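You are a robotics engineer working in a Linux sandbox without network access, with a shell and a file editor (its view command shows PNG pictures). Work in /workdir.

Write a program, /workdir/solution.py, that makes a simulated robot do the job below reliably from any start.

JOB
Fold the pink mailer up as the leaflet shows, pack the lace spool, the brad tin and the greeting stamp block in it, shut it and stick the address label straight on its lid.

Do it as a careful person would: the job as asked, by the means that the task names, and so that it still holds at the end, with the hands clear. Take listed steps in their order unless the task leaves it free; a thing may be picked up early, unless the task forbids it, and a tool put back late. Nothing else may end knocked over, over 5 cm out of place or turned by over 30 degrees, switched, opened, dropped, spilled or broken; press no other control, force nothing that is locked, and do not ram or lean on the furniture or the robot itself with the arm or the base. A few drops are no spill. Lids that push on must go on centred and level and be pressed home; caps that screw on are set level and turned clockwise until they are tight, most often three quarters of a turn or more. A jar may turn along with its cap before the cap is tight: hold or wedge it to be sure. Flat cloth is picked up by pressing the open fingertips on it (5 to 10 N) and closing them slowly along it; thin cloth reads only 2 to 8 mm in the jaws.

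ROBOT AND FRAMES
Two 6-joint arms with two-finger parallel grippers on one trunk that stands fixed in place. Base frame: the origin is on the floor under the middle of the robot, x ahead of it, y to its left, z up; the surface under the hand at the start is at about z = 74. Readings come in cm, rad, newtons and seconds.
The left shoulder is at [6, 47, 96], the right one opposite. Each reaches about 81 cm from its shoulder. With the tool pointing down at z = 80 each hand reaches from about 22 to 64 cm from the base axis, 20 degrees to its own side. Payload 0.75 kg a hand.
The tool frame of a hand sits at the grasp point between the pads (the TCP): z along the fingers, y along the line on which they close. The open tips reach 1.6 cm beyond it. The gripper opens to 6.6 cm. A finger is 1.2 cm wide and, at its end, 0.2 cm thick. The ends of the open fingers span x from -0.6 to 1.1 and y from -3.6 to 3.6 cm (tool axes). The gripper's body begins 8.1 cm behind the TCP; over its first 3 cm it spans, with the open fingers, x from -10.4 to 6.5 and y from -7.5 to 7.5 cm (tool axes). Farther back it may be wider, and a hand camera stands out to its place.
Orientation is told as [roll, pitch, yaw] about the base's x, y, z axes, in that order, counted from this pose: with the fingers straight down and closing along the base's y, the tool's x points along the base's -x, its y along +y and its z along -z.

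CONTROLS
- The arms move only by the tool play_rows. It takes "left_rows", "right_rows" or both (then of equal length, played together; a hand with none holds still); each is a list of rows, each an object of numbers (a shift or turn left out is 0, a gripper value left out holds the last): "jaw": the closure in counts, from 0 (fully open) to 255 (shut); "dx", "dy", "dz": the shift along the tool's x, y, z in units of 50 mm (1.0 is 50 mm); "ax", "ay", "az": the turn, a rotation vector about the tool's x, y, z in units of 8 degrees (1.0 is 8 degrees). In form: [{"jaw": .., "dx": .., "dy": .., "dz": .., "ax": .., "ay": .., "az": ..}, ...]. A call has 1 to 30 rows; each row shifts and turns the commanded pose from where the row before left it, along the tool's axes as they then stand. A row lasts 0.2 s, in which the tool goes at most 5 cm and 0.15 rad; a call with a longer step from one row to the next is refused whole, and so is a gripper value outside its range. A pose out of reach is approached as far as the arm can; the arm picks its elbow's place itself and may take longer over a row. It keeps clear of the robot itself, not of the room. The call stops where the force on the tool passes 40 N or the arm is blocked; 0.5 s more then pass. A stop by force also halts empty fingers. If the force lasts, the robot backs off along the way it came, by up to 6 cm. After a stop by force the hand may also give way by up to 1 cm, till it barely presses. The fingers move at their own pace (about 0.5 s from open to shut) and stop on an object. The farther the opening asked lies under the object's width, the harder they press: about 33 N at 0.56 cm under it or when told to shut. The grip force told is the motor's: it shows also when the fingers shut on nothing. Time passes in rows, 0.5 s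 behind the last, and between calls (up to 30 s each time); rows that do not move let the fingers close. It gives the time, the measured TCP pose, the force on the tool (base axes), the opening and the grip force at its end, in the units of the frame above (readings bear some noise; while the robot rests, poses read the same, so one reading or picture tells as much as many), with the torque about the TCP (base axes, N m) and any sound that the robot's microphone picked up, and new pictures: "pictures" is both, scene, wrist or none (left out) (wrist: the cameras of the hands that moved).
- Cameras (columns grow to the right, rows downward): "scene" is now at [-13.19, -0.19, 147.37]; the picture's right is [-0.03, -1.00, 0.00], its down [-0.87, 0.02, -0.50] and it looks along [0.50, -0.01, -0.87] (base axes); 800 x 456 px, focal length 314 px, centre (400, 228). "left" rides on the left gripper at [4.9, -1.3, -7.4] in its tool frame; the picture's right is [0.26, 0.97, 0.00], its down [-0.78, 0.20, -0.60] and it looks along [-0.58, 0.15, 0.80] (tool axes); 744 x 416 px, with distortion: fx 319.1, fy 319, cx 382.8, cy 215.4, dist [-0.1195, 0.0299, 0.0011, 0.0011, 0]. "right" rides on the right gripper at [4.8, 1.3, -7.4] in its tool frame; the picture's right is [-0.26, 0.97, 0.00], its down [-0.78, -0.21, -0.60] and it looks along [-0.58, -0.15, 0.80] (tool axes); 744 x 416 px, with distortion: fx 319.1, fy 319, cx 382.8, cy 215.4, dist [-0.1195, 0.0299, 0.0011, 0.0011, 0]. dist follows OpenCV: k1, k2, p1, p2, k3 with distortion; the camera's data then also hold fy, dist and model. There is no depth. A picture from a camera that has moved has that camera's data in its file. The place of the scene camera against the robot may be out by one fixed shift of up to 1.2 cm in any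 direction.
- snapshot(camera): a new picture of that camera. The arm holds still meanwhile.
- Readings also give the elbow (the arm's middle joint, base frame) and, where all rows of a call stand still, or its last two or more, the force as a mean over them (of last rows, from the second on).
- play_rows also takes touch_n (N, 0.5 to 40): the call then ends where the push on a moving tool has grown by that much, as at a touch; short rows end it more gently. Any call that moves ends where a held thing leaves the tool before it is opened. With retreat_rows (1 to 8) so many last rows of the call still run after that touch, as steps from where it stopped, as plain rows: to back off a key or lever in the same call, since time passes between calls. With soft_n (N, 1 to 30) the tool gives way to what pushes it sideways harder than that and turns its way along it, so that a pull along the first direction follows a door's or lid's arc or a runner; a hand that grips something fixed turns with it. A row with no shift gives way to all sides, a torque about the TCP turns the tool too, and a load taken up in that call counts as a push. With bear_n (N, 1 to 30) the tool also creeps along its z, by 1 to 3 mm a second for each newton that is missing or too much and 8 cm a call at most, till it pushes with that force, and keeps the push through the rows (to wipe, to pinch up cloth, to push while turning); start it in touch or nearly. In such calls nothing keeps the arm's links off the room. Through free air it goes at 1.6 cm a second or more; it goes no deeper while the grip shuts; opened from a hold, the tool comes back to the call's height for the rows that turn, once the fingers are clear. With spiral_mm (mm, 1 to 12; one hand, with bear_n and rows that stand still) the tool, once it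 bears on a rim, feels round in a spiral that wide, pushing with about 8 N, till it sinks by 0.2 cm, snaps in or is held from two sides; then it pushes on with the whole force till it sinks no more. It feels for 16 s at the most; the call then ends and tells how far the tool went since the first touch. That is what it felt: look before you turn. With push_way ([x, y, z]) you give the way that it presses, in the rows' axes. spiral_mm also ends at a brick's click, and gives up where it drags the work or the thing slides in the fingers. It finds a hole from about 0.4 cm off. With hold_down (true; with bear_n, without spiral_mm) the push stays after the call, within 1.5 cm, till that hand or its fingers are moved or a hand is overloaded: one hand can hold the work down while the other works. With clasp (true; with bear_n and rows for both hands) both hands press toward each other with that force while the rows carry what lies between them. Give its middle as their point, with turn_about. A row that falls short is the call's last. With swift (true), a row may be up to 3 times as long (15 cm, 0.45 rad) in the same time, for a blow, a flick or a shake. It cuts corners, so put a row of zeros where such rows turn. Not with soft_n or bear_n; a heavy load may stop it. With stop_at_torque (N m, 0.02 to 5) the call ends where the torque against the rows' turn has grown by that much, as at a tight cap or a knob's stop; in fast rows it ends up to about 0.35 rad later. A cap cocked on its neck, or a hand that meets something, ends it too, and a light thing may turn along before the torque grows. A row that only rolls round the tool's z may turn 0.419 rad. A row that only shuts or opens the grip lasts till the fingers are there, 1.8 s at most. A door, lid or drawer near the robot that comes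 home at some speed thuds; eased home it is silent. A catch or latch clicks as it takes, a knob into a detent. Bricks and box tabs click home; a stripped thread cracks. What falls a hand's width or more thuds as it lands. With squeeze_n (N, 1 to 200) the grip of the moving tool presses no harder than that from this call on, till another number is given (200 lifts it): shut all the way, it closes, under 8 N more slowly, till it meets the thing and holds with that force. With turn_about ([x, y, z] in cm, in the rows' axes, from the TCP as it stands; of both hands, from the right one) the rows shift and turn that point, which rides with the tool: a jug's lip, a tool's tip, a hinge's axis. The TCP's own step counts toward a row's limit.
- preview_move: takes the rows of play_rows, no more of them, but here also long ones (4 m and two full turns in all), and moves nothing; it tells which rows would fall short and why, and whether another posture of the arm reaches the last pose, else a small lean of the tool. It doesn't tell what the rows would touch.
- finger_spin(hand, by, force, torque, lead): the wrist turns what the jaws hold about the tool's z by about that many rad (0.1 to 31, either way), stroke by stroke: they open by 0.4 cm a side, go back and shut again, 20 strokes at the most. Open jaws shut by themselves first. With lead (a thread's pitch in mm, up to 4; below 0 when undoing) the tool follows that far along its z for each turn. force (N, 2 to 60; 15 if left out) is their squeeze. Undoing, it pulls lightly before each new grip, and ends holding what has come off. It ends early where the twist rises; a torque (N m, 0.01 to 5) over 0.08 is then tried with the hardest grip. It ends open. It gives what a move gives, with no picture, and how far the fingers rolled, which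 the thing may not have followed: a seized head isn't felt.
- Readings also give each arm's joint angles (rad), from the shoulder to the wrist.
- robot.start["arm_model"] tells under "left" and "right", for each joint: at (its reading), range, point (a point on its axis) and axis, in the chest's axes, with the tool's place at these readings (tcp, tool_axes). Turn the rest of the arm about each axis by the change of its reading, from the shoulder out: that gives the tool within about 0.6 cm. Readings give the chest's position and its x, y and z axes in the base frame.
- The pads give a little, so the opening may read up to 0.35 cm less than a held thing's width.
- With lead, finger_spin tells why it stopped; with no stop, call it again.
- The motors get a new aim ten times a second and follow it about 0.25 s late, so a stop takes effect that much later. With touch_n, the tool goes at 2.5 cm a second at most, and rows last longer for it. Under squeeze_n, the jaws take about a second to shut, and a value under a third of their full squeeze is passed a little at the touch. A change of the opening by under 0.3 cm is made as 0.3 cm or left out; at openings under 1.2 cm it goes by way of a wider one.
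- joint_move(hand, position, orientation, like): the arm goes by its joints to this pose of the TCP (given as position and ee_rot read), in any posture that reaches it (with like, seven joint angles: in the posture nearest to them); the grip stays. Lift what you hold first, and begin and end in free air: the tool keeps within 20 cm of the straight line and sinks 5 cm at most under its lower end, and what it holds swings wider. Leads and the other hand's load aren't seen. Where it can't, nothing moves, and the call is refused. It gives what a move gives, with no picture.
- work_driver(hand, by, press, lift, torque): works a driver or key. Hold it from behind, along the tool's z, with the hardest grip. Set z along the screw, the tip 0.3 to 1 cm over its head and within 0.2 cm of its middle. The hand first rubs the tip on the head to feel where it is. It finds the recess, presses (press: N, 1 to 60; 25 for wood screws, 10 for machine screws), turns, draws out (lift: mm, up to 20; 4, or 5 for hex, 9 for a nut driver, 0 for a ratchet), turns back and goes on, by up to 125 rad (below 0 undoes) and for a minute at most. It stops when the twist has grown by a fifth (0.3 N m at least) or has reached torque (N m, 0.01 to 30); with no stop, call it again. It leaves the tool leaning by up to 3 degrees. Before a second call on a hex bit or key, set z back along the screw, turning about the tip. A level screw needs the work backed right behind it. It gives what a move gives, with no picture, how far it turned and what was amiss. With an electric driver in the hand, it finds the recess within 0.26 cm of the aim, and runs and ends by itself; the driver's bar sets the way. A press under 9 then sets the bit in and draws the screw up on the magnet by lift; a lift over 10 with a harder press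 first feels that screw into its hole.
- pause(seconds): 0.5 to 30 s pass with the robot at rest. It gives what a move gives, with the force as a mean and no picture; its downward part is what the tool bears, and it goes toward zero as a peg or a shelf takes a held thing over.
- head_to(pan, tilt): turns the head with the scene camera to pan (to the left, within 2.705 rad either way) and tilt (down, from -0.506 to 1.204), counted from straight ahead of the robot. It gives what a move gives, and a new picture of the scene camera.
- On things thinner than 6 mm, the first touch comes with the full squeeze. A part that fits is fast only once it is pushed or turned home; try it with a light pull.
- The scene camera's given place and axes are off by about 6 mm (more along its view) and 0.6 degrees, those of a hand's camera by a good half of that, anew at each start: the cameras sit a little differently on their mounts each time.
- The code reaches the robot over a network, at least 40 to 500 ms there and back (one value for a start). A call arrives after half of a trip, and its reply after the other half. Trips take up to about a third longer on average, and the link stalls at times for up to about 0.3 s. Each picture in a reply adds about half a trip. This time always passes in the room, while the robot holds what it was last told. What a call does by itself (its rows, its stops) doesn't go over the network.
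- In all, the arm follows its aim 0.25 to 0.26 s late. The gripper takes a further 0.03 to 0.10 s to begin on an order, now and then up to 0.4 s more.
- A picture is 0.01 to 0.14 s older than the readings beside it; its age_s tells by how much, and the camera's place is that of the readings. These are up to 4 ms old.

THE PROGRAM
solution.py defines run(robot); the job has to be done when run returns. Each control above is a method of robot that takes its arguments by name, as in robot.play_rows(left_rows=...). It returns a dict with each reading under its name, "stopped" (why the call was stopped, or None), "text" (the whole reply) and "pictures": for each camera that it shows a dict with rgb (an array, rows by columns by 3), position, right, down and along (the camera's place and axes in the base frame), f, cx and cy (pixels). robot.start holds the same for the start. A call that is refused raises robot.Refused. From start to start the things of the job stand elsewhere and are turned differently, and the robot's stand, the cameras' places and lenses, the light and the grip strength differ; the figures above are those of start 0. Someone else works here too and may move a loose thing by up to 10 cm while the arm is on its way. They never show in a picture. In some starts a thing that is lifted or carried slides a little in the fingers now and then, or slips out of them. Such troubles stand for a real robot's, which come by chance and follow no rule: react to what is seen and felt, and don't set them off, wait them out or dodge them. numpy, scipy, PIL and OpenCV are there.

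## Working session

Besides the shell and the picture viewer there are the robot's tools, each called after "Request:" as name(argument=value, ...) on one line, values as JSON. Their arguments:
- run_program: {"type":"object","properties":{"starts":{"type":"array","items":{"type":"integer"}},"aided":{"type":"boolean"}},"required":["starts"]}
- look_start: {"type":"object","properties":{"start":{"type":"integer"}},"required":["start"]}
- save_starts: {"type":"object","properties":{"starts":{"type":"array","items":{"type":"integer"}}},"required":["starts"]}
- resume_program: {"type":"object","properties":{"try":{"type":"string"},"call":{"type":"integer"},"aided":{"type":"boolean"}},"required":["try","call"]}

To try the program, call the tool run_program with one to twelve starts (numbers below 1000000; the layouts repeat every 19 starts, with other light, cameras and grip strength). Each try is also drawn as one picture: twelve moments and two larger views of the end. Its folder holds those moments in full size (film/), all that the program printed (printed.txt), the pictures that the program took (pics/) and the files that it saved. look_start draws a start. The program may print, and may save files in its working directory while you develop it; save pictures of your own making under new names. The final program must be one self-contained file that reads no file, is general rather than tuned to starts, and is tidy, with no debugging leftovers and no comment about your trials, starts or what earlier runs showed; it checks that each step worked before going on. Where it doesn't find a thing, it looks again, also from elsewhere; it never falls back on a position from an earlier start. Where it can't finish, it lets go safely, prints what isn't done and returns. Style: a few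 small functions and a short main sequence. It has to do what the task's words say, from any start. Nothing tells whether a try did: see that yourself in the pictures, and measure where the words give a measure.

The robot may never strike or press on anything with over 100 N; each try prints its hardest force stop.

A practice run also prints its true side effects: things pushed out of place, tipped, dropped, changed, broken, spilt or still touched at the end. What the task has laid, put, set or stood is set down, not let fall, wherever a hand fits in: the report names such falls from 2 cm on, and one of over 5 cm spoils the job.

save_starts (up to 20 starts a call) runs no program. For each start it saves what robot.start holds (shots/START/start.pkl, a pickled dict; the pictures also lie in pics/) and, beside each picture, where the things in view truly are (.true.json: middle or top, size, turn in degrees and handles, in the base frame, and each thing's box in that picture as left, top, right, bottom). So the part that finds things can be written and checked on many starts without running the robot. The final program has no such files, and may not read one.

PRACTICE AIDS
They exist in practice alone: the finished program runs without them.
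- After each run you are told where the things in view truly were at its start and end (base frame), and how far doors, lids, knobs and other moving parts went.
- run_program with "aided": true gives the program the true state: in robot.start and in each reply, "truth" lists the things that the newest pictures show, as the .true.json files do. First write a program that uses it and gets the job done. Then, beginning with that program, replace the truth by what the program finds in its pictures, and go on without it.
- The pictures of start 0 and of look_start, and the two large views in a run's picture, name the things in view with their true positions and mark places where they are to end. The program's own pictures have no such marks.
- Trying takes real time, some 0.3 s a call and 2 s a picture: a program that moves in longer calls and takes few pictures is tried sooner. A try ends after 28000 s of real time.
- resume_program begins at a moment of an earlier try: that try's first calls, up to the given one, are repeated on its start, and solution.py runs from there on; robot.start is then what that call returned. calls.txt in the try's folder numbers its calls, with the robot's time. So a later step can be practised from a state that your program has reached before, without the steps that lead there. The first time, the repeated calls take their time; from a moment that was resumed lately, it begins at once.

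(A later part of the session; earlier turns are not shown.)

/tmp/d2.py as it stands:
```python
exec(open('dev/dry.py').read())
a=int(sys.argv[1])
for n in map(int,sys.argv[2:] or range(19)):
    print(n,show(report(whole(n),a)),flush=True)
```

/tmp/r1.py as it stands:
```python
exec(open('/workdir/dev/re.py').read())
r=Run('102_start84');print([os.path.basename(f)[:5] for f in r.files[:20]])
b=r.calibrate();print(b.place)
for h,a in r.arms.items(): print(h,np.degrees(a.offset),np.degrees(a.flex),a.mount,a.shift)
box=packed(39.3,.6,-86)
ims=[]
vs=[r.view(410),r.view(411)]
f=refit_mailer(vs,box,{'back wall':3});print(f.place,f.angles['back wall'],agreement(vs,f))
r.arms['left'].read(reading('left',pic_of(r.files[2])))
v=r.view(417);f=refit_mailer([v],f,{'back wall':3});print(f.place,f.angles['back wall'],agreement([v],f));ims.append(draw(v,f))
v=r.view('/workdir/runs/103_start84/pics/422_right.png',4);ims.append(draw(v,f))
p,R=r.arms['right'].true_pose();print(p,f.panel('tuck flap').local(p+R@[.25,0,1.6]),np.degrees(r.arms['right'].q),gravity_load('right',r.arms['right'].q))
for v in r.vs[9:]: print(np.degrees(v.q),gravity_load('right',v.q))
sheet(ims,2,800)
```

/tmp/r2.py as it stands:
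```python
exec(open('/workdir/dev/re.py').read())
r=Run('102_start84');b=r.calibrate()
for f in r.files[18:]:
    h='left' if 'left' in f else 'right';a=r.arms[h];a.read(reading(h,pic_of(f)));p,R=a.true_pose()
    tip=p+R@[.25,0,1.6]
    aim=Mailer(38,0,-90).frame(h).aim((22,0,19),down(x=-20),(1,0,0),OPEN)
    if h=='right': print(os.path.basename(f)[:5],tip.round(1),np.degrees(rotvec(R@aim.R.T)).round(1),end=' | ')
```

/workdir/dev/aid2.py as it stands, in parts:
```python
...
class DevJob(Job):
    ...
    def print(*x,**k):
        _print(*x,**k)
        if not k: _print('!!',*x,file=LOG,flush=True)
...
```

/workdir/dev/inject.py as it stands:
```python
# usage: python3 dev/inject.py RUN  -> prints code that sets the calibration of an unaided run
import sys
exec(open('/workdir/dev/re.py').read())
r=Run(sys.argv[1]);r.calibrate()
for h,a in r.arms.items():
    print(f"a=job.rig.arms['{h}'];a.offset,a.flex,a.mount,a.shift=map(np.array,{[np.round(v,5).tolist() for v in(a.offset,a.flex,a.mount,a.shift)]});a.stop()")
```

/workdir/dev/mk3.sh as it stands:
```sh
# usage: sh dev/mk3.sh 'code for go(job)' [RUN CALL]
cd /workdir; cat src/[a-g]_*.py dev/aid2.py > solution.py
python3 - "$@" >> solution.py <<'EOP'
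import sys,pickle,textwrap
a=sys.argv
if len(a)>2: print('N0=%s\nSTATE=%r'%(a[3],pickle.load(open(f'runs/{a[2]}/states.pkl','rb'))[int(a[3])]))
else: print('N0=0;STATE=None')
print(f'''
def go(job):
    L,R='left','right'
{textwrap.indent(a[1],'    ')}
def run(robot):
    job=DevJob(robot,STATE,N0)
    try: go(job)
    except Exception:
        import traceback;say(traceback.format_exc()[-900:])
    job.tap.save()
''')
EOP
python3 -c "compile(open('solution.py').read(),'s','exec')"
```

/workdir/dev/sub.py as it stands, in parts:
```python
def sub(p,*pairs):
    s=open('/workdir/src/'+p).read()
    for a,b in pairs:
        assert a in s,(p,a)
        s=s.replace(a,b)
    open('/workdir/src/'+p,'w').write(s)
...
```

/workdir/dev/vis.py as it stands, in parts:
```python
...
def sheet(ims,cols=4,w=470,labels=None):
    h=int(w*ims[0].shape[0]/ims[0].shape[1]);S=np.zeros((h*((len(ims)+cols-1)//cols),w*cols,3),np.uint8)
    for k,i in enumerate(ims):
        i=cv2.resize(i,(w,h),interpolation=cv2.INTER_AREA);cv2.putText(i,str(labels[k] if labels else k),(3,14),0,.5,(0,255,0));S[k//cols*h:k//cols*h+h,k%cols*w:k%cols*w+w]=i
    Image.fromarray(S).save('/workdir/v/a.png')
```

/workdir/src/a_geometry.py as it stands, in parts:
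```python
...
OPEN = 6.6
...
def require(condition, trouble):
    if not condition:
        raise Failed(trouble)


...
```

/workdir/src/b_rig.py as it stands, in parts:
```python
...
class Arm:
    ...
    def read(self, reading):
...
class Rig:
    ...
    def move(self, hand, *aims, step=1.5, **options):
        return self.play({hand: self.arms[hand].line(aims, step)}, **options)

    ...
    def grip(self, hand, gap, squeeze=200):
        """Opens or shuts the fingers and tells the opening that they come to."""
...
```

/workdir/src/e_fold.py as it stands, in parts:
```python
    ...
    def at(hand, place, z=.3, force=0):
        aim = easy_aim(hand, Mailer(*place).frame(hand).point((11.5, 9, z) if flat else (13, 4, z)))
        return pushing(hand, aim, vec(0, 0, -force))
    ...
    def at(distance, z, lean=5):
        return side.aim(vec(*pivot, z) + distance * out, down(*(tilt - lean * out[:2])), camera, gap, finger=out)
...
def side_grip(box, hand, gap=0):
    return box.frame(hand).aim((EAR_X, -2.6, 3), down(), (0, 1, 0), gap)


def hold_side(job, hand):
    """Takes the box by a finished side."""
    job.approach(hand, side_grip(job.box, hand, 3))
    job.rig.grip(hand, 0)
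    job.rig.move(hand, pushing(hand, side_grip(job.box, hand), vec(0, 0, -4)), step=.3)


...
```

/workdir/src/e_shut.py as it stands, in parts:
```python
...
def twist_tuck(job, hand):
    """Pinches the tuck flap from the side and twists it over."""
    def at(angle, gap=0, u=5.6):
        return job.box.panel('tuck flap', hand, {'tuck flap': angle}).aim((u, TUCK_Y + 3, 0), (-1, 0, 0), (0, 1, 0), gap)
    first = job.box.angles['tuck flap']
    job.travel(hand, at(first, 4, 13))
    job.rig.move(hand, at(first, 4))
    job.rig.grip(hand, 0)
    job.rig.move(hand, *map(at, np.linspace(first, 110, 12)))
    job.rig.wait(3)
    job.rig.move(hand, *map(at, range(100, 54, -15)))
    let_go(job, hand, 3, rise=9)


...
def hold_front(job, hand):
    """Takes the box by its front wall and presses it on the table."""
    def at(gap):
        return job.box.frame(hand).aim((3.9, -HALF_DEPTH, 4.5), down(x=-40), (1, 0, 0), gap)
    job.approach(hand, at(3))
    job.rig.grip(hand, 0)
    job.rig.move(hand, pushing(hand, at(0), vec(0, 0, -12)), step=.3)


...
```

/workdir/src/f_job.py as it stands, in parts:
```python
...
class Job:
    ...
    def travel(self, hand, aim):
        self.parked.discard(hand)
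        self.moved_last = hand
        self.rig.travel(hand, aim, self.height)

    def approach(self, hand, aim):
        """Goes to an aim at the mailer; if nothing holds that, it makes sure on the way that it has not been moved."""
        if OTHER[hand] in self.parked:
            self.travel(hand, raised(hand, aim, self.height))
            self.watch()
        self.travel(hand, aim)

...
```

```bash
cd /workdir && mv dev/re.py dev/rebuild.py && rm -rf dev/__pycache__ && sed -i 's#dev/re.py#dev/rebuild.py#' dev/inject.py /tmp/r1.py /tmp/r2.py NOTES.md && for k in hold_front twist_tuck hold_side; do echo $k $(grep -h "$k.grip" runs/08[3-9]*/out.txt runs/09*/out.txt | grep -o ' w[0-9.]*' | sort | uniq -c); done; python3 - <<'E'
exec(open('dev/sub.py').read())
sub('e_shut.py',("""    job.travel(hand, at(first, 4, 13))
    job.rig.move(hand, at(first, 4))
    job.rig.grip(hand, 0)
""","""    job.travel(hand, at(first, OPEN, 13))
    job.rig.move(hand, at(first, OPEN))
    require(job.rig.grip(hand, 0) > .1, 'the fingers missed the tuck flap')
"""),("""    job.approach(hand, at(3))
    job.rig.grip(hand, 0)
""","""    job.approach(hand, at(3))
    require(job.rig.grip(hand, 0) > .1, 'the fingers missed the front wall')
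"""))
sub('e_fold.py',("""    job.approach(hand, side_grip(job.box, hand, 3))
    job.rig.grip(hand, 0)
""","""    job.approach(hand, side_grip(job.box, hand, 3))
    require(job.rig.grip(hand, 0) > .1, 'the fingers missed the side of the box')
"""))
E
python3 dev/inject.py 102_start94 > /tmp/cal94.txt; cat /tmp/cal94.txt | cut -c1-200
```

```text
hold_front 30 w0.2
twist_tuck 15 w0.2
hold_side 13 w0.8 1 w0.9
a=job.rig.arms['left'];a.offset,a.flex,a.mount,a.shift=map(np.array,[[0.0002, 0.00389, -0.01112, 0.04913, -0.01633, -0.01753], [-0.0, 0.00019, 0.0014, 0.00022, -0.00169, 0.0], [0.32277, -0.06179, -0.6
a=job.rig.arms['right'];a.offset,a.flex,a.mount,a.shift=map(np.array,[[-0.03643, -0.01234, 0.01377, 0.07597, 0.03968, -0.02373], [-0.0, 0.00132, -0.00068, -0.00404, 0.00091, 0.0], [0.47466, -0.02934, 
```

```bash
cd /workdir && sh dev/mk3.sh "$(cat /tmp/cal94.txt)
job.place=vec(38,0,-90);job.box=Mailer(38.3,0,-90).squared([n for n in PANELS if n!='base' and n not in LID_PARTS]);job.unsure={'back wall':3};job.parked={L,R};job.height=13
find(job,'label');job.things['stamp block']=vec(45.7,29.2,74.5,84);job.park(L)
steps(job,11)" && tail -16 solution.py | cut -c1-100
```

```text
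N0=0;STATE=None

def go(job):
    L,R='left','right'
    a=job.rig.arms['left'];a.offset,a.flex,a.mount,a.shift=map(np.array,[[0.0002, 0.00389, -0.01112,
    a=job.rig.arms['right'];a.offset,a.flex,a.mount,a.shift=map(np.array,[[-0.03643, -0.01234, 0.013
    job.place=vec(38,0,-90);job.box=Mailer(38.3,0,-90).squared([n for n in PANELS if n!='base' and n
    find(job,'label');job.things['stamp block']=vec(45.7,29.2,74.5,84);job.park(L)
    steps(job,11)
def run(robot):
    job=DevJob(robot,STATE,N0)
    try: go(job)
    except Exception:
        import traceback;say(traceback.format_exc()[-900:])
    job.tap.save()
```

Request:
resume_program(try="102_start94", call=294, aided=true)

```text
start 94: the program ran to its end; ended at 1172 s after 181 calls; force stops 0; side effects: none; picture: runs/109_start94/film.png
truly, at the start (base frame, cm): pink mailer middle [26.2, -3.9, 74.1], turned -86.0 degrees; lace spool middle [50.2, 24.0, 75.3], turned -96.0 degrees; pink mailer inside top [26.6, -3.9, 74.3], turned -86.0 degrees; brad tin middle [51.1, 33.3, 75.3], turned 84.0 degrees; greeting stamp block middle [45.7, 29.2, 75.3], turned 84.0 degrees; address label middle [38.8, 29.8, 82.0], turned 84.0 degrees; pink mailer back wall middle [35.0, -3.4, 74.1], turned to -0.0 degrees (shut 90.0, open 0.0); pink mailer lid middle [43.6, -2.8, 74.1], turned to -0.0 degrees (shut 90.0, open 0.0); pink mailer left back ear middle [34.1, 8.1, 74.1], turned to 0.0 degrees (shut 90.0, open 0.0); pink mailer left lid wing middle [43.0, 7.7, 74.1], turned to 0.0 degrees (shut 90.0, open 0.0); label feeder middle [34.8, 30.2, 78.2], turned 84.0 degrees; pink mailer right back ear middle [35.6, -14.9, 74.1], turned to 0.0 degrees (shut 90.0, open 0.0); brick chimney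 middle [45.5, 41.5, 75.7], turned -82.0 degrees; pink mailer left outer wall middle [25.4, 8.5, 74.1], turned to -0.0 degrees (shut 90.0, open 0.0); pink mailer right lid wing middle [44.3, -13.3, 74.1], turned to 0.0 degrees (shut 90.0, open 0.0); little street lamp middle [52.0, 43.0, 77.8], turned 90.0 degrees
truly, at the end (base frame, cm): address label middle [38.0, -1.7, 80.4], turned -89.0 degrees; label feeder middle [34.8, 30.3, 78.2], turned 85.0 degrees; pink mailer right wall top middle [38.3, -8.7, 80.5], turned to 87.3 degrees (shut 90.0, open 0.0); pink mailer left wall top middle [38.3, 9.3, 80.5], turned to 87.2 degrees (shut 90.0, open 0.0); brown project board middle [40.9, 29.7, 74.2], turned 85.0 degrees; pink mailer right outer wall middle [38.3, -9.1, 77.3], turned to 89.6 degrees (shut 90.0, open 0.0); pink mailer left outer wall middle [38.3, 9.6, 77.3], turned to 89.6 degrees (shut 90.0, open 0.0); pink mailer right inner wall middle [38.3, -8.4, 77.4], turned to 92.1 degrees (shut 90.0, open 0.0); pink mailer right lid wing middle [38.4, -7.4, 77.9], turned to 102.9 degrees (shut 90.0, open 0.0); pink mailer left inner wall middle [38.3, 8.9, 77.4], turned to 92.2 degrees (shut 90.0, open 0.0); pink mailer left lid wing middle [38.4, 8.0, 78.0], turned to 102.9 degrees (shut 90.0, open 0.0); pink t-shirt middle [45.8, -40.4, 77.3], its own corners (two of the hem, then the upper outer ends) [[43.4, -43.3, 74.1], [44.4, -37.4, 74.1], [42.8, -31.5, 74.1], [50.4, -45.0, 74.1]], the middle of its top edge [47.2, -37.7, 80.0], 19% lying open; pink mailer lid middle [38.4, 0.3, 80.2], turned to 91.5 degrees (shut 90.0, open 0.0); brick chimney middle [45.5, 41.5, 75.7], turned -82.0 degrees; pink mailer back wall middle [43.9, 0.3, 77.3], turned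 to 90.9 degrees (shut 90.0, open 0.0); pink mailer tuck flap middle [32.9, 0.3, 77.2], turned to 88.1 degrees (shut 90.0, open 0.0)
truly, parts that move: pink mailer back wall turns from 90 (shut) to 0 (open) degrees: -0 at the start, -0 to 91.2 on the way, 90.9 at the end; pink mailer lid turns from 90 (shut) to 0 (open) degrees: -0 at the start, -0.3 to 91.5 on the way, 91.5 at the end; pink mailer left back ear turns from 90 (shut) to 0 (open) degrees: 0 at the start, 0 to 89.5 on the way, 89.5 at the end; pink mailer left lid wing turns from 90 (shut) to 0 (open) degrees: 0 at the start, 0 to 172 on the way, 102.9 at the end; pink mailer right back ear turns from 90 (shut) to 0 (open) degrees: 0 at the start, 0 to 89.5 on the way, 89.5 at the end; pink mailer left outer wall turns from 90 (shut) to 0 (open) degrees: -0 at the start, -0 to 89.6 on the way, 89.6 at the end; pink mailer right lid wing turns from 90 (shut) to 0 (open) degrees: 0 at the start, -8.3 to 172 on the way, 102.9 at the end; pink mailer right wall top turns from 90 (shut) to 0 (open) degrees: 87.3 at the start, 87.3 to 87.3 on the way, 87.3 at the end
```

```bash
cd /workdir && cp dev/final_098.py solution.py; d=$(ls -d runs/*/ | tail -1); sed -n '1,/^== 12/p' ${d}out.txt | cut -c1-150 | head -45; grep '!!\|^==' ${d}out.txt | tr '\n' ';'; grep twist_tuck ${d}out.txt | cut -c1-150
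```

```text
1 tr l [21.9 -0.3 19.5] e[0 0 0.3] F[-3 6 0] w6.6 | rwt=87 lwt=87 row=90 riw=92 low=90 box[38.7 0 -90 0] 
2 travel.restate |  
3 tr l [32.4 2.6 23.6] e[0.1 -0.1 0.2] F[0 -1 -3] w6.6 |  
  4 glance label [0 -0.6 0 -1]
5 tr l [22 -0.5 18.7] e[0 -0.1 -0.3] F[0 0 2] w6.6 | rbe=90 
== 11 packing the stamp block from call 5
  7 look lr a0.89 [-0.3 -0.5 -0.5] fw=90/0 bw=90/0 lfe=90/0 lbe=90/0 liw=90/0 rfe=90/0
8 tr l [33.1 7 23.2] e[0.1 0 -0.2] F[1 -6 -2] w6.6 | rfe=90 
  9 glance stamp block False
10 tr l [32.4 9 23.3] e[0.2 0 -0.1] F[4 -5 -2] w6.6 |  
  11 glance stamp block False
12 tr l [28.7 12.4 23.4] e[0 0 0] F[3 -6 -1] w6.6 |  
  13 glance stamp block [0 -0.5 0 -1.5]
14 tr l [32.2 9.1 23.6] e[0 0 0.2] F[-3 7 0] w6.6 |  
  15 glance brad tin [0.2 -0.7 0 -85]
16 tr l [32.2 9.1 23.6] e[0 0 0.2] F[-2 6 0] w6.6 |  
  17 glance lace spool [0 -0.7 0 95]
18 tr l [25.2 6.5 7.4] e[0 0 0.1] F[3 -8 0] w6.6 | lbe=90 liw=92 
  19 glance stamp block [0.1 -0.4 0 -2]
20 pack.pick l [26 3 2.1] e[0.1 0 0.1] F[-4 7 -3] w6.6 | lfe=90 
21 pack.pick l [25.8 3 1] e[-0.1 0.1 0.1] F[5 -8 4] w6.6 |  
22 pick.grip l [25.9 3.2 1] e[0.1 0.2 0] F[2 -4 4] w4.3/17 |  block[41.6 26 74.4 82]t0 
23 pack.pick l [25.2 6.7 11.4] e[0 0 0.1] F[-1 1 -4] w4.3/16 |  block[45 25.4 85 81]t0 
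24 tr l [25.9 -1.9 13.2] e[-0.1 0.1 0.2] F[-4 4 -1] w4.3/16 |  block[36.9 26 86.6 -89]t29 
  25 look r a0.89 [-0.3 -0.5 -0.5] fw=90/0 bw=90/0
26 pack.stow l [0 -2.2 10.1] e[0 -0.1 0] F[7 -5 0] w4.3/16 | fw=90 bw=89 block[36.9 0.1 83.6 -90]t30 
27 pack.stow l [0 -2.1 2.3] e[0 0 0.1] F[-1 2 2] w4.3/16 |  block[37 0 76 -89]t29 
28 pack.stow l [0 -2.1 1.2] e[0 0 0] F[0 1 4] w4.3/16 |  block[37 0 74.8 -89]t29 
29 stow.grip l [0.1 -2.1 1] e[0.1 0 -0.2] F[4 -3 2] w5.4 |  block[36.4 0 74.2 -89]t0 
30 pack.stow l [25.9 -1.9 13.1] e[-0.1 0.1 0.1] F[-3 5 -2] w5.4 |  
== 12 packing the brad tin from call 30
== 11 packing the stamp block from call 5;== 12 packing the brad tin from call 30;== 13 packing the lace spool from call 46;== 14 the tuck flap from call 62;== 15 the right wing from call 84;== 16 the left wing from call 99;== 17 shutting the lid from call 121;== 18 the label from call 136;== 19 pressing the label on from call 158;== end at call 181;76 fold_tuck_flap.twist_tuck r [5.5 5.6 20.4] e[-0.1 -0.2 0] F[3 -4 1] w6.6 |  
77 twist_tuck.grip r [5.5 5.7 20.5] e[-0.1 0 0.1] F[2 -4 1] w0.2 |  
78 fold_tuck_flap.twist_tuck r [5.4 2.4 16.3] e[-0.2 -0.4 -0.1] F[3 -5 3] w0.2 | rlw=-8 tf=105 l=2 
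79 twist_tuck.wait |  
80 fold_tuck_flap.twist_tuck r [5.5 3 19.2] e[-0.2 -0.3 0] F[0 0 0] w0.2 | rlw=-1 tf=53 
82 twist_tuck.let_go r [14.6 3.2 19.4] e[0 0 0.2] F[-2 4 -3] w3.0 |  
```

```bash
cd /workdir; cat runs/102_start78/printed.txt; python3 - <<'E'
exec(open('dev/vis.py').read())
import os
fs=sorted(glob.glob('runs/102_start78/pics/*_left.png'))
print(len(fs),[os.path.basename(f)[:3] for f in fs[-45:]])
fs=fs[-32:-17]+fs[-8:-1]
sheet([np.array(Image.open(f).convert('RGB')) for f in fs][:24],cols=5,w=380,labels=[os.path.basename(f)[:5] for f in fs])
E
```

```text
packing the brad tin: the brad tin has slipped from the fingers
the label: the label has stayed on the feeder
The mailer is folded, packed, shut and labelled.
64 ['187', '189', '192', '200', '208', '210', '212', '216', '220', '224', '251', '252', '253', '263', '264', '280', '281', '336', '339', '342', '344', '346', '360', '363', '378', '381', '383', '385', '400', '402', '416', '451', '453', '456', '460', '474', '476', '479', '490', '493', '499', '505', '511', '526', '547']
```

View /workdir/v/a.png

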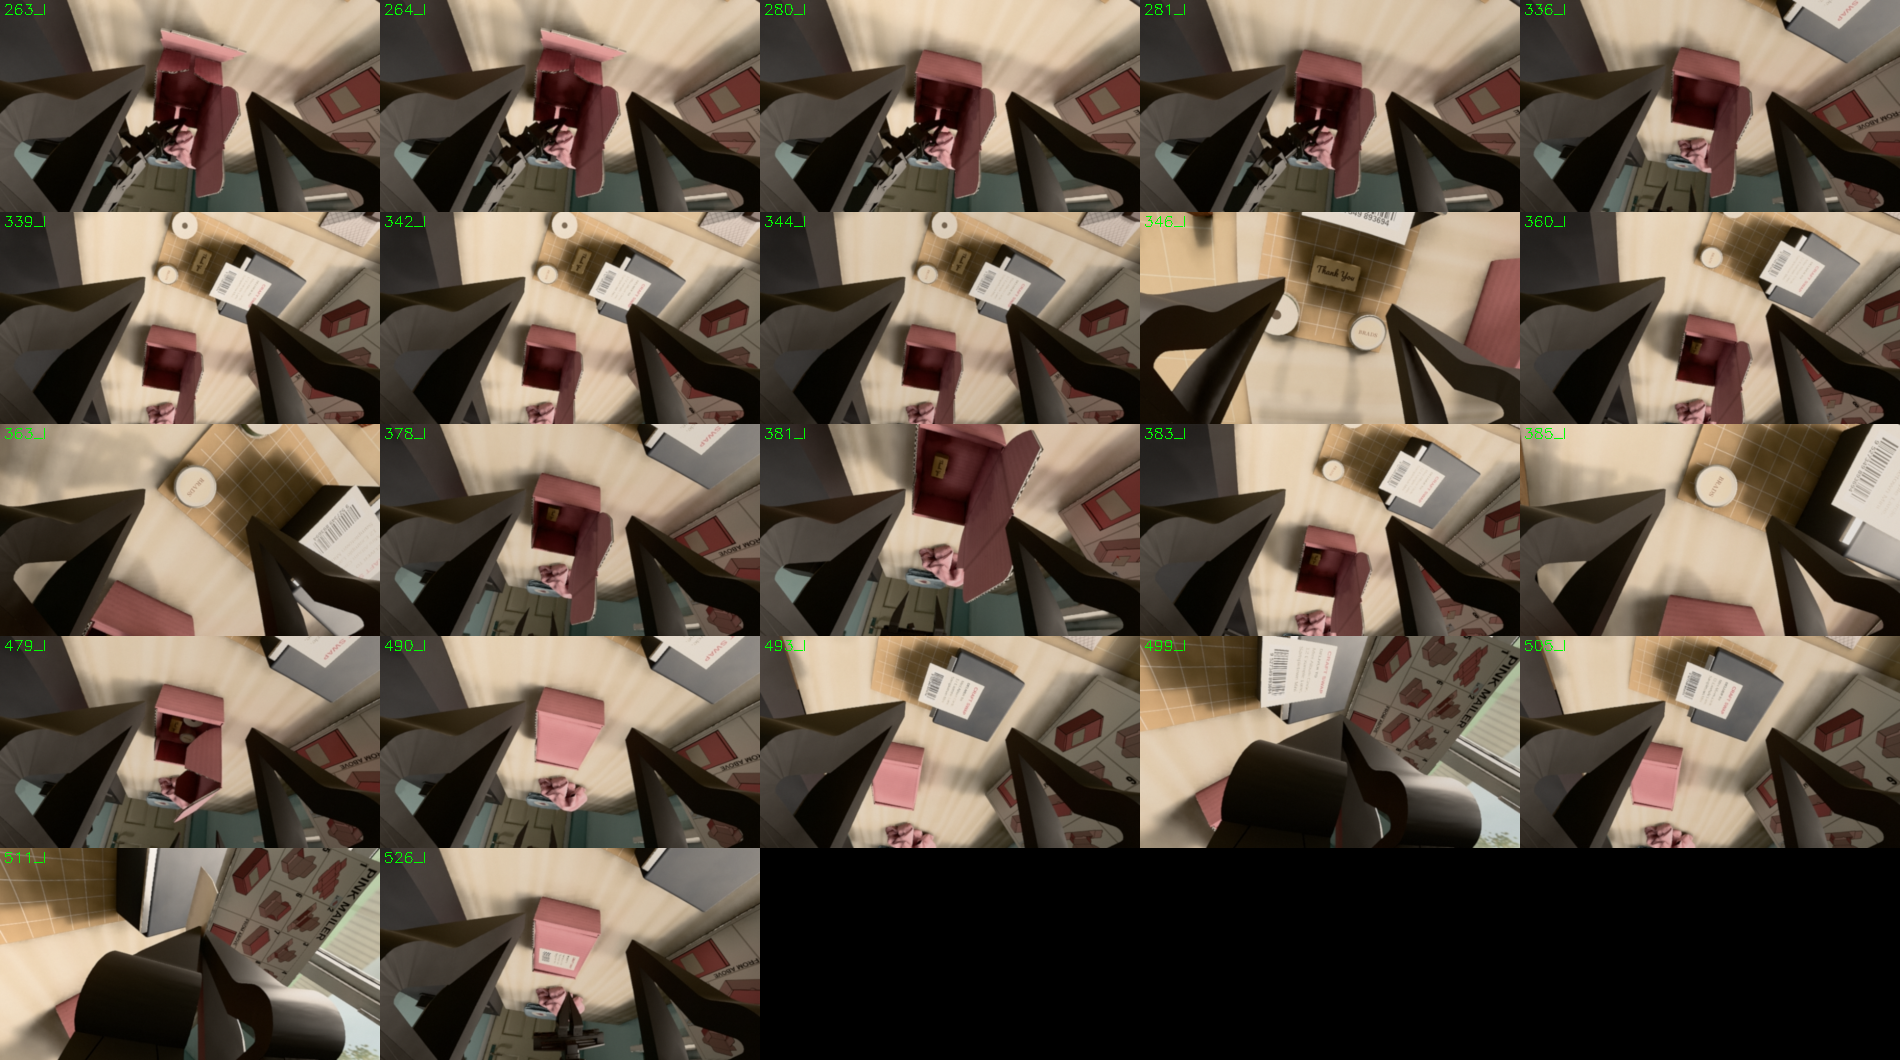

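```bash
cd /workdir && cat src/[a-h]_*.py > solution.py && awk 'length>140{print FILENAME": "FNR}' solution.py; python3 -m pyflakes solution.py 2>&1 | head -3; cp solution.py dev/final_110.py; diff dev/final_098.py solution.py | grep -c '^[<>]'; python3 /tmp/d2.py 11 0 4 18 2>&1 | tail -8 | cut -c1-200
```

```text
python3.13: No module named pyflakes
141
0 11l lookout* tf=1.0; 14l hold_front* lfe=1.0,low=1.0,lwt=0.6,liw=0.6; 15r pinch_wing* rlw=0.9; 16r hold_front* tf=-0.0,rlw=-0.1,rfe=1.0,row=1.0,rwt=0.6,riw=0.6; 16l pinch_wing* llw=0.9; 17r lower_li
4 11l lookout* tf=1.0; 12l pick feeder=1.2; 12l grip feeder=1.2; 14l hold_front* lfe=1.0,low=1.0,lwt=0.6,liw=0.6; 15r pinch_wing* rlw=0.9; 16r hold_front* tf=-0.0,rlw=-0.1,rfe=1.0,row=1.0,rwt=0.6,riw=
18 11l lookout* tf=1.0; 13l pick reach=1.1; 14l hold_front* lfe=1.0,low=1.0,lwt=0.6,liw=0.6; 15r pinch_wing* rlw=0.9; 16r hold_front* tf=-0.0,rlw=-0.1,rfe=1.0,row=1.0,rwt=0.6,riw=0.6; 16l pinch_wing* 
```

Request:
run_program(starts=[114,115,116,117,118,119,120,121,122,123,124,132])

```text
start 114: the program ran to its end; ended at 1236 s after 504 calls; force stops 0; side effects: none; picture: runs/110_start114/film.png
truly, at the start (base frame, cm): pink mailer middle [31.5, -7.0, 74.1], turned -54.0 degrees; lace spool middle [27.9, 34.5, 75.3], turned 88.0 degrees; pink mailer inside top [31.9, -6.8, 74.3], turned -54.0 degrees; brad tin middle [27.6, 25.1, 75.3], turned -92.0 degrees; greeting stamp block middle [32.8, 29.7, 75.3], turned -92.0 degrees; address label middle [39.6, 29.4, 82.0], turned -92.0 degrees; pink mailer back wall middle [38.6, -1.8, 74.1], turned to -0.0 degrees (shut 90.0, open 0.0); label feeder middle [43.7, 29.3, 78.2], turned -92.0 degrees; pink mailer left back ear middle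 [31.7, 7.4, 74.1], turned to 0.0 degrees (shut 90.0, open 0.0); pink mailer lid middle [45.6, 3.3, 74.1], turned to -0.0 degrees (shut 90.0, open 0.0); pink mailer left outer wall middle [24.1, 3.0, 74.1], turned to -0.0 degrees (shut 90.0, open 0.0); pink mailer left lid wing middle [39.4, 11.8, 74.1], turned to 0.0 degrees (shut 90.0, open 0.0); brick chimney middle [45.5, 41.5, 75.7], turned -82.0 degrees; brown project board middle [37.6, 29.5, 74.2], turned -92.0 degrees; pink mailer left wall top middle [22.1, 5.8, 74.1], turned to 0.0 degrees (shut 90.0, open 0.0); pink mailer right back ear middle [45.3, -11.1, 74.1], turned to 0.0 degrees (shut 90.0, open 0.0)
truly, at the end (base frame, cm): address label middle [37.5, -2.8, 80.4], turned -84.0 degrees; pink mailer right wall top middle [38.2, -10.0, 80.5], turned to 89.9 degrees (shut 90.0, open 0.0); label feeder middle [43.7, 29.2, 78.2], turned -92.0 degrees; pink mailer left wall top middle [36.4, 7.9, 80.5], turned to 84.6 degrees (shut 90.0, open 0.0); pink mailer right outer wall middle [38.2, -10.4, 77.3], turned to 89.6 degrees (shut 90.0, open 0.0); pink mailer right inner wall middle [38.2, -9.6, 77.4], turned to 89.5 degrees (shut 90.0, open 0.0); pink mailer right lid wing middle [38.2, -8.7, 77.9], turned to 102.9 degrees (shut 90.0, open 0.0); brown project board middle [37.6, 29.4, 74.2], turned -92.0 degrees; pink mailer left outer wall middle [36.4, 8.3, 77.3], turned to 89.6 degrees (shut 90.0, open 0.0); pink mailer left inner wall middle [36.4, 7.5, 77.4], turned to 94.7 degrees (shut 90.0, open 0.0); pink mailer left lid wing middle [36.7, 6.6, 78.0], turned to 103.0 degrees (shut 90.0, open 0.0); pink mailer lid middle [37.4, -1.0, 80.2], turned to 91.5 degrees (shut 90.0, open 0.0);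 pink t-shirt middle [45.8, -40.4, 77.3], its own corners (two of the hem, then the upper outer ends) [[43.4, -43.3, 74.1], [44.5, -37.4, 74.1], [42.8, -31.5, 74.1], [50.4, -45.0, 74.1]], the middle of its top edge [47.2, -37.7, 80.0], 19% lying open; pink mailer front wall middle [31.7, -1.6, 77.3], turned to 89.4 degrees (shut 90.0, open 0.0); pink mailer tuck flap middle [32.0, -1.6, 77.2], turned to 88.1 degrees (shut 90.0, open 0.0); brick chimney middle [45.5, 41.5, 75.7], turned -82.0 degrees
truly, parts that move: pink mailer back wall turns from 90 (shut) to 0 (open) degrees: -0 at the start, -0 to 91.2 on the way, 90.9 at the end; pink mailer left back ear turns from 90 (shut) to 0 (open) degrees: 0 at the start, 0 to 159.4 on the way, 89.5 at the end; pink mailer lid turns from 90 (shut) to 0 (open) degrees: -0 at the start, -1.5 to 91.5 on the way, 91.5 at the end; pink mailer left outer wall turns from 90 (shut) to 0 (open) degrees: -0 at the start, -0 to 90.4 on the way, 89.6 at the end; pink mailer left lid wing turns from 90 (shut) to 0 (open) degrees: 0 at the start, 0 to 172 on the way, 103 at the end; pink mailer left wall top turns from 90 (shut) to 0 (open) degrees: 0 at the start, 0 to 98.1 on the way, 84.6 at the end; pink mailer right back ear turns from 90 (shut) to 0 (open) degrees: 0 at the start, 0 to 157 on the way, 89.5 at the end; pink mailer tuck flap turns from 90 (shut) to 0 (open) degrees: -0 at the start, -0.1 to 115.2 on the way, 88.1 at the end
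The mailer is folded, packed, shut and labelled.

start 115: the program ran to its end; ended at 1060 s after 461 calls; force stops 1, the hardest at 46 N; side effects: none; picture: runs/110_start115/film.png
truly, at the start (base frame, cm): pink mailer middle [33.2, -6.1, 74.1], turned -127.0 degrees; lace spool middle [30.2, 33.8, 75.3], turned 86.0 degrees; pink mailer inside top [33.5, -6.4, 74.3], turned -127.0 degrees; brad tin middle [29.5, 24.4, 75.3], turned -94.0 degrees; greeting stamp block middle [34.8, 28.7, 75.3], turned -94.0 degrees; address label middle [41.7, 28.2, 82.0], turned -94.0 degrees; pink mailer left outer wall middle [40.8, 3.8, 74.1], turned to -0.0 degrees (shut 90.0, open 0.0); pink mailer left front ear middle [33.3, 8.3, 74.1], turned to -0.0 degrees (shut 90.0, open 0.0); pink mailer front wall middle [26.2, -0.8, 74.1], turned to 0.0 degrees (shut 90.0, open 0.0); pink mailer left wall top middle [42.9, 6.6, 74.1], turned to 0.0 degrees (shut 90.0, open 0.0); little street lamp middle [52.0, 43.0, 77.8], turned 90.0 degrees; pink mailer left inner wall middle [45.0, 9.3, 74.1], turned to 0.0 degrees (shut 90.0, open 0.0); pink mailer left back ear middle [47.1, -2.3, 74.1], turned to 0.0 degrees (shut 90.0, open 0.0); label feeder middle [45.7, 27.9, 78.2], turned -94.0 degrees; brick chimney middle [45.5, 41.5, 75.7], turned -82.0 degrees; pink mailer back wall middle [40.2, -11.5, 74.1], turned to -0.0 degrees (shut 90.0, open 0.0)
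truly, at the end (base frame, cm): address label middle [37.8, -2.4, 80.4], turned -89.0 degrees; pink mailer right wall top middle [37.9, -9.6, 80.5], turned to 80.7 degrees (shut 90.0, open 0.0); label feeder middle [45.7, 27.9, 78.2], turned -94.0 degrees; pink mailer left wall top middle [37.9, 8.4, 80.5], turned to 81.9 degrees (shut 90.0, open 0.0); pink mailer right outer wall middle [37.9, -9.9, 77.3], turned to 89.6 degrees (shut 90.0, open 0.0); pink mailer right inner wall middle [37.9, -9.2, 77.5], turned to 98.5 degrees (shut 90.0, open 0.0); brown project board middle [39.6, 28.4, 74.2], turned -94.0 degrees; pink mailer right lid wing middle [38.0, -8.3, 77.9], turned to 102.9 degrees (shut 90.0, open 0.0); pink mailer left outer wall middle [37.9, 8.8, 77.3], turned to 89.6 degrees (shut 90.0, open 0.0); pink mailer left inner wall middle [37.9, 8.1, 77.4], turned to 97.4 degrees (shut 90.0, open 0.0); pink mailer left lid wing middle [38.0, 7.1, 78.0], turned to 102.9 degrees (shut 90.0, open 0.0); pink t-shirt middle [45.8, -40.4, 77.3], its own corners (two of the hem, then the upper outer ends) [[43.4, -43.3, 74.1], [44.4, -37.4, 74.1], [42.8, -31.5, 74.1], [50.4, -45.0, 74.1]], the middle of its top edge [47.2, -37.7, 80.0], 19% lying open; pink mailer lid middle [37.9, -0.6, 80.2], turned to 91.5 degrees (shut 90.0, open 0.0); brick chimney middle [45.5, 41.5, 75.7], turned -82.0 degrees; pink mailer tuck flap middle [32.5, -0.6, 77.2], turned to 88.1 degrees (shut 90.0, open 0.0); pink mailer front wall middle [32.2, -0.6, 77.3], turned to 89.4 degrees (shut 90.0, open 0.0)
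truly, parts that move: pink mailer left outer wall turns from 90 (shut) to 0 (open) degrees: -0 at the start, -0 to 90.4 on the way, 89.6 at the end; pink mailer left front ear turns from 90 (shut) to 0 (open) degrees: -0 at the start, -62.8 to 153.3 on the way, 89.5 at the end; pink mailer front wall turns from 90 (shut) to 0 (open) degrees: 0 at the start, 0 to 156.2 on the way, 89.4 at the end; pink mailer left wall top turns from 90 (shut) to 0 (open) degrees: 0 at the start, 0 to 98.2 on the way, 81.9 at the end; pink mailer left inner wall turns from 90 (shut) to 0 (open) degrees: 0 at the start, 0 to 110.2 on the way, 97.4 at the end; pink mailer left back ear turns from 90 (shut) to 0 (open) degrees: 0 at the start, 0 to 156.8 on the way, 89.5 at the end; pink mailer back wall turns from 90 (shut) to 0 (open) degrees: -0 at the start, -0 to 91.2 on the way, 90.9 at the end; pink mailer right outer wall turns from 90 (shut) to 0 (open) degrees: -0 at the start, -0 to 90.4 on the way, 89.6 at the end
The mailer is folded, packed, shut and labelled.

start 116: the program ran to its end; ended at 1247 s after 470 calls; force stops 0; side effects: swap label is still touched; picture: runs/110_start116/film.png
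truly, at the start (base frame, cm): pink mailer middle [28.0, -4.6, 74.1], turned -65.0 degrees; lace spool middle [35.7, 33.5, 75.3], turned 82.0 degrees; pink mailer inside top [28.3, -4.4, 74.3], turned -65.0 degrees; brad tin middle [34.3, 24.2, 75.3], turned -98.0 degrees; greeting stamp block middle [40.0, 28.2, 75.3], turned -98.0 degrees; address label middle [46.8, 27.2, 82.0], turned -98.0 degrees; pink mailer back wall middle [36.0, -0.9, 74.1], turned to -0.0 degrees (shut 90.0, open 0.0); pink mailer left back ear middle [31.0, 9.5, 74.1], turned to 0.0 degrees (shut 90.0, open 0.0); pink mailer lid middle [43.8, 2.7, 74.1], turned to -0.0 degrees (shut 90.0, open 0.0); pink mailer left lid wing middle [39.4, 12.3, 74.1], turned to 0.0 degrees (shut 90.0, open 0.0); pink mailer left outer wall middle [22.7, 6.8, 74.1], turned to -0.0 degrees (shut 90.0, open 0.0); brick chimney middle [45.5, 41.5, 75.7], turned -82.0 degrees; label feeder middle [50.8, 26.6, 78.2], turned -98.0 degrees; pink mailer right back ear middle [40.6, -11.4, 74.1], turned to 0.0 degrees (shut 90.0, open 0.0); brown project board middle [44.7, 27.5, 74.2], turned -98.0 degrees; pink mailer left wall top middle [21.3, 9.9, 74.1], turned to 0.0 degrees (shut 90.0, open 0.0)
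truly, at the end (base frame, cm): address label middle [34.4, 21.2, 89.7], turned -88.0 degrees; pink mailer left wall top middle [38.0, 9.0, 80.5], turned to 86.1 degrees (shut 90.0, open 0.0); pink mailer right wall top middle [37.3, -9.0, 80.5], turned to 81.2 degrees (shut 90.0, open 0.0); label feeder middle [50.9, 26.5, 78.2], turned -98.0 degrees; pink mailer left outer wall middle [38.1, 9.3, 77.3], turned to 89.6 degrees (shut 90.0, open 0.0); pink mailer right outer wall middle [37.2, -9.4, 77.3], turned to 89.6 degrees (shut 90.0, open 0.0); pink mailer left inner wall middle [38.0, 8.6, 77.4], turned to 93.2 degrees (shut 90.0, open 0.0); brown project board middle [44.9, 27.4, 74.2], turned -98.0 degrees; pink mailer right inner wall middle [37.3, -8.7, 77.5], turned to 98.1 degrees (shut 90.0, open 0.0); pink mailer right lid wing middle [37.4, -7.7, 77.9], turned to 102.9 degrees (shut 90.0, open 0.0); pink t-shirt middle [45.8, -40.4, 77.3], its own corners (two of the hem, then the upper outer ends) [[43.4, -43.3, 74.1], [44.4, -37.4, 74.1], [43.0, -31.6, 74.1], [50.4, -45.0, 74.1]], the middle of its top edge [47.2, -37.7, 80.0], 19% lying open; pink mailer lid middle [37.7, 0.0, 80.2], turned to 91.4 degrees (shut 90.0, open 0.0); brick chimney middle [45.5, 41.5, 75.7], turned -82.0 degrees; pink mailer front wall middle [32.0, 0.2, 77.3], turned to 89.3 degrees (shut 90.0, open 0.0); pink mailer back wall middle [43.2, -0.3, 77.3], turned to 91.0 degrees (shut 90.0, open 0.0); little street lamp middle [52.0, 43.0, 77.8], turned 90.0 degrees
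truly, parts that move: pink mailer back wall turns from 90 (shut) to 0 (open) degrees: -0 at the start, -0 to 91.2 on the way, 91 at the end; pink mailer left back ear turns from 90 (shut) to 0 (open) degrees: 0 at the start, 0 to 154.2 on the way, 89.5 at the end; pink mailer lid turns from 90 (shut) to 0 (open) degrees: -0 at the start, -1.6 to 91.4 on the way, 91.4 at the end; pink mailer left lid wing turns from 90 (shut) to 0 (open) degrees: 0 at the start, 0 to 172 on the way, 102.9 at the end; pink mailer left outer wall turns from 90 (shut) to 0 (open) degrees: -0 at the start, -0 to 90.4 on the way, 89.6 at the end; pink mailer right back ear turns from 90 (shut) to 0 (open) degrees: 0 at the start, 0 to 156.4 on the way, 89.5 at the end; pink mailer left wall top turns from 90 (shut) to 0 (open) degrees: 0 at the start, 0 to 98.2 on the way, 86.1 at the end; pink mailer right lid wing turns from 90 (shut) to 0 (open) degrees: 0 at the start, -9.1 to 172 on the way, 102.9 at the end
the label: the label is not where it should be
the label: the label is not where it should be
the label: the label is not where it should be
the label: the label is not where it should be
Not done: the label, pressing the label on

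start 117: the program ran to its end; ended at 1069 s after 450 calls; force stops 0; side effects: none; picture: runs/110_start117/film.png
truly, at the start (base frame, cm): pink mailer middle [31.2, -2.5, 74.1], turned -92.0 degrees; lace spool middle [29.0, 38.9, 75.3], turned 93.0 degrees; pink mailer inside top [31.6, -2.5, 74.3], turned -92.0 degrees; brad tin middle [29.4, 29.5, 75.3], turned -87.0 degrees; greeting stamp block middle [34.2, 34.5, 75.3], turned -87.0 degrees; address label middle [41.0, 34.8, 82.0], turned -87.0 degrees; pink mailer left outer wall middle [31.6, 10.0, 74.1], turned to -0.0 degrees (shut 90.0, open 0.0); pink mailer left front ear middle [22.9, 9.3, 74.1], turned to -0.0 degrees (shut 90.0, open 0.0); pink mailer front wall middle [22.5, -2.2, 74.1], turned to 0.0 degrees (shut 90.0, open 0.0); pink mailer left wall top middle [31.7, 13.5, 74.1], turned to 0.0 degrees (shut 90.0, open 0.0); pink mailer left back ear middle [40.2, 8.8, 74.1], turned to 0.0 degrees (shut 90.0, open 0.0); pink mailer left inner wall middle [31.8, 17.0, 74.1], turned to 0.0 degrees (shut 90.0, open 0.0); pink mailer back wall middle [40.0, -2.7, 74.1], turned to -0.0 degrees (shut 90.0, open 0.0); pink mailer right front ear middle [22.2, -13.7, 74.1], turned to -0.0 degrees (shut 90.0, open 0.0); pink mailer right outer wall middle [30.9, -14.9, 74.1], turned to -0.0 degrees (shut 90.0, open 0.0); pink mailer left lid wing middle [49.0, 7.6, 74.1], turned to 0.0 degrees (shut 90.0, open 0.0)
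truly, at the end (base frame, cm): address label middle [39.1, -2.1, 80.4], turned -88.0 degrees; pink mailer right wall top middle [39.3, -9.4, 80.5], turned to 80.9 degrees (shut 90.0, open 0.0); pink mailer left wall top middle [39.0, 8.6, 80.5], turned to 85.9 degrees (shut 90.0, open 0.0); pink mailer right outer wall middle [39.3, -9.7, 77.3], turned to 89.6 degrees (shut 90.0, open 0.0); pink mailer right inner wall middle [39.3, -9.0, 77.5], turned to 98.4 degrees (shut 90.0, open 0.0); label feeder middle [45.1, 35.0, 78.2], turned -87.0 degrees; pink mailer left outer wall middle [39.0, 9.0, 77.3], turned to 89.6 degrees (shut 90.0, open 0.0); pink mailer right lid wing middle [39.4, -8.1, 77.9], turned to 102.9 degrees (shut 90.0, open 0.0); pink mailer left inner wall middle [39.0, 8.2, 77.4], turned to 93.4 degrees (shut 90.0, open 0.0); pink mailer left lid wing middle [39.2, 7.3, 78.0], turned to 102.9 degrees (shut 90.0, open 0.0); pink t-shirt middle [45.8, -35.5, 77.2], its own corners (two of the hem, then the upper outer ends) [[43.4, -38.3, 74.1], [44.5, -32.4, 74.1], [41.7, -24.6, 74.6], [50.4, -40.0, 74.1]], the middle of its top edge [47.4, -32.8, 79.8], 20% lying open; brown project board middle [39.0, 34.7, 74.2], turned -87.0 degrees; pink mailer lid middle [39.2, -0.4, 80.2], turned to 91.5 degrees (shut 90.0, open 0.0); pink mailer front wall middle [33.5, -0.5, 77.3], turned to 89.4 degrees (shut 90.0, open 0.0); pink mailer tuck flap middle [33.8, -0.5, 77.2], turned to 88.1 degrees (shut 90.0, open 0.0); pink mailer back wall middle [44.7, -0.3, 77.3], turned to 90.9 degrees (shut 90.0, open 0.0)
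truly, parts that move: pink mailer left outer wall turns from 90 (shut) to 0 (open) degrees: -0 at the start, -0 to 90.4 on the way, 89.6 at the end; pink mailer left front ear turns from 90 (shut) to 0 (open) degrees: -0 at the start, -53 to 150.1 on the way, 89.5 at the end; pink mailer front wall turns from 90 (shut) to 0 (open) degrees: 0 at the start, 0 to 153.2 on the way, 89.4 at the end; pink mailer left wall top turns from 90 (shut) to 0 (open) degrees: 0 at the start, 0 to 98.6 on the way, 85.9 at the end; pink mailer left back ear turns from 90 (shut) to 0 (open) degrees: 0 at the start, 0 to 153.2 on the way, 89.5 at the end; pink mailer left inner wall turns from 90 (shut) to 0 (open) degrees: 0 at the start, 0 to 109.4 on the way, 93.4 at the end; pink mailer back wall turns from 90 (shut) to 0 (open) degrees: -0 at the start, -0 to 91.2 on the way, 90.9 at the end; pink mailer right front ear turns from 90 (shut) to 0 (open) degrees: -0 at the start, -53 to 148.2 on the way, 89.5 at the end
The mailer is folded, packed, shut and labelled.

start 118: the program ran to its end; ended at 1116 s after 463 calls; force stops 0; side effects: none; picture: runs/110_start118/film.png
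truly, at the start (base frame, cm): pink mailer middle [31.7, -9.6, 74.1], turned -78.0 degrees; lace spool middle [23.6, 29.9, 75.3], turned 92.0 degrees; pink mailer inside top [32.1, -9.5, 74.3], turned -78.0 degrees; brad tin middle [23.9, 20.5, 75.3], turned -88.0 degrees; greeting stamp block middle [28.7, 25.4, 75.3], turned -88.0 degrees; address label middle [35.6, 25.6, 82.0], turned -88.0 degrees; pink mailer back wall middle [40.3, -7.8, 74.1], turned to -0.0 degrees (shut 90.0, open 0.0); pink mailer left back ear middle [37.8, 3.4, 74.1], turned to 0.0 degrees (shut 90.0, open 0.0); pink mailer left outer wall middle [29.2, 2.7, 74.1], turned to -0.0 degrees (shut 90.0, open 0.0); pink mailer left wall top middle [28.4, 6.1, 74.1], turned to 0.0 degrees (shut 90.0, open 0.0); pink mailer left lid wing middle [46.7, 4.3, 74.1], turned to 0.0 degrees (shut 90.0, open 0.0); pink mailer lid middle [48.8, -6.0, 74.1], turned to -0.0 degrees (shut 90.0, open 0.0); pink mailer front wall middle [23.1, -11.3, 74.1], turned to 0.0 degrees (shut 90.0, open 0.0); pink mailer left front ear middle [20.9, -0.1, 74.1], turned to -0.0 degrees (shut 90.0, open 0.0); pink mailer left inner wall middle [27.7, 9.4, 74.1], turned to 0.0 degrees (shut 90.0, open 0.0); pink mailer right back ear middle [42.5, -19.1, 74.1], turned to 0.0 degrees (shut 90.0, open 0.0)
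truly, at the end (base frame, cm): address label middle [39.2, -1.6, 80.4], turned -89.0 degrees; label feeder middle [39.6, 25.8, 78.2], turned -88.0 degrees; pink mailer left wall top middle [39.1, 9.4, 80.5], turned to 82.7 degrees (shut 90.0, open 0.0); pink mailer right wall top middle [39.2, -8.6, 80.5], turned to 82.1 degrees (shut 90.0, open 0.0); brown project board middle [33.5, 25.6, 74.2], turned -88.0 degrees; pink mailer left outer wall middle [39.1, 9.8, 77.3], turned to 89.6 degrees (shut 90.0, open 0.0); pink mailer right outer wall middle [39.2, -9.0, 77.3], turned to 89.6 degrees (shut 90.0, open 0.0); pink mailer left inner wall middle [39.1, 9.0, 77.4], turned to 96.6 degrees (shut 90.0, open 0.0); pink mailer left lid wing middle [39.3, 8.1, 78.0], turned to 103.0 degrees (shut 90.0, open 0.0); pink mailer right inner wall middle [39.2, -8.2, 77.4], turned to 97.2 degrees (shut 90.0, open 0.0); pink mailer right lid wing middle [39.3, -7.3, 77.9], turned to 102.9 degrees (shut 90.0, open 0.0); brick chimney middle [40.5, 36.5, 75.7], turned -82.0 degrees; little street lamp middle [47.0, 38.0, 77.8], turned 90.0 degrees; pink mailer lid middle [39.2, 0.4, 80.2], turned to 91.5 degrees (shut 90.0, open 0.0); pink mailer front wall middle [33.5, 0.4, 77.3], turned to 89.3 degrees (shut 90.0, open 0.0); pink mailer tuck flap middle [33.8, 0.4, 77.2], turned to 88.1 degrees (shut 90.0, open 0.0)
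truly, parts that move: pink mailer back wall turns from 90 (shut) to 0 (open) degrees: -0 at the start, -0 to 91.2 on the way, 90.9 at the end; pink mailer left back ear turns from 90 (shut) to 0 (open) degrees: 0 at the start, 0 to 155.6 on the way, 89.5 at the end; pink mailer left outer wall turns from 90 (shut) to 0 (open) degrees: -0 at the start, -0 to 90.4 on the way, 89.6 at the end; pink mailer left wall top turns from 90 (shut) to 0 (open) degrees: 0 at the start, 0 to 98 on the way, 82.7 at the end; pink mailer left lid wing turns from 90 (shut) to 0 (open) degrees: 0 at the start, 0 to 172 on the way, 103 at the end; pink mailer lid turns from 90 (shut) to 0 (open) degrees: -0 at the start, -0.9 to 91.5 on the way, 91.5 at the end; pink mailer front wall turns from 90 (shut) to 0 (open) degrees: 0 at the start, 0 to 155.9 on the way, 89.3 at the end; pink mailer left front ear turns from 90 (shut) to 0 (open) degrees: -0 at the start, -61.8 to 150.5 on the way, 89.5 at the end
The mailer is folded, packed, shut and labelled.

start 119: the program ran to its end; ended at 1234 s after 484 calls; force stops 3, the hardest at 57 N; side effects: none; picture: runs/110_start119/film.png
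truly, at the start (base frame, cm): pink mailer middle [28.7, -3.7, 74.1], turned -118.0 degrees; lace spool middle [31.9, 34.3, 75.3], turned 80.0 degrees; pink mailer inside top [29.1, -3.9, 74.3], turned -118.0 degrees; brad tin middle [30.2, 25.0, 75.3], turned -100.0 degrees; greeting stamp block middle [36.0, 28.8, 75.3], turned -100.0 degrees; address label middle [42.7, 27.6, 82.0], turned -100.0 degrees; pink mailer left front ear middle [26.6, 10.5, 74.1], turned to -0.0 degrees (shut 90.0, open 0.0); pink mailer left outer wall middle [34.7, 7.3, 74.1], turned to -0.0 degrees (shut 90.0, open 0.0); pink mailer front wall middle [21.0, 0.4, 74.1], turned to 0.0 degrees (shut 90.0, open 0.0); pink mailer left wall top middle [36.3, 10.3, 74.1], turned to 0.0 degrees (shut 90.0, open 0.0); pink mailer left back ear middle [41.8, 2.3, 74.1], turned to 0.0 degrees (shut 90.0, open 0.0); pink mailer left inner wall middle [38.0, 13.3, 74.1], turned to 0.0 degrees (shut 90.0, open 0.0); pink mailer back wall middle [36.5, -7.9, 74.1], turned to -0.0 degrees (shut 90.0, open 0.0); pink mailer right outer wall middle [22.8, -14.7, 74.1], turned to -0.0 degrees (shut 90.0, open 0.0); pink mailer left lid wing middle [49.1, -2.8, 74.1], turned to 0.0 degrees (shut 90.0, open 0.0); pink mailer right back ear middle [30.9, -18.0, 74.1], turned to 0.0 degrees (shut 90.0, open 0.0)
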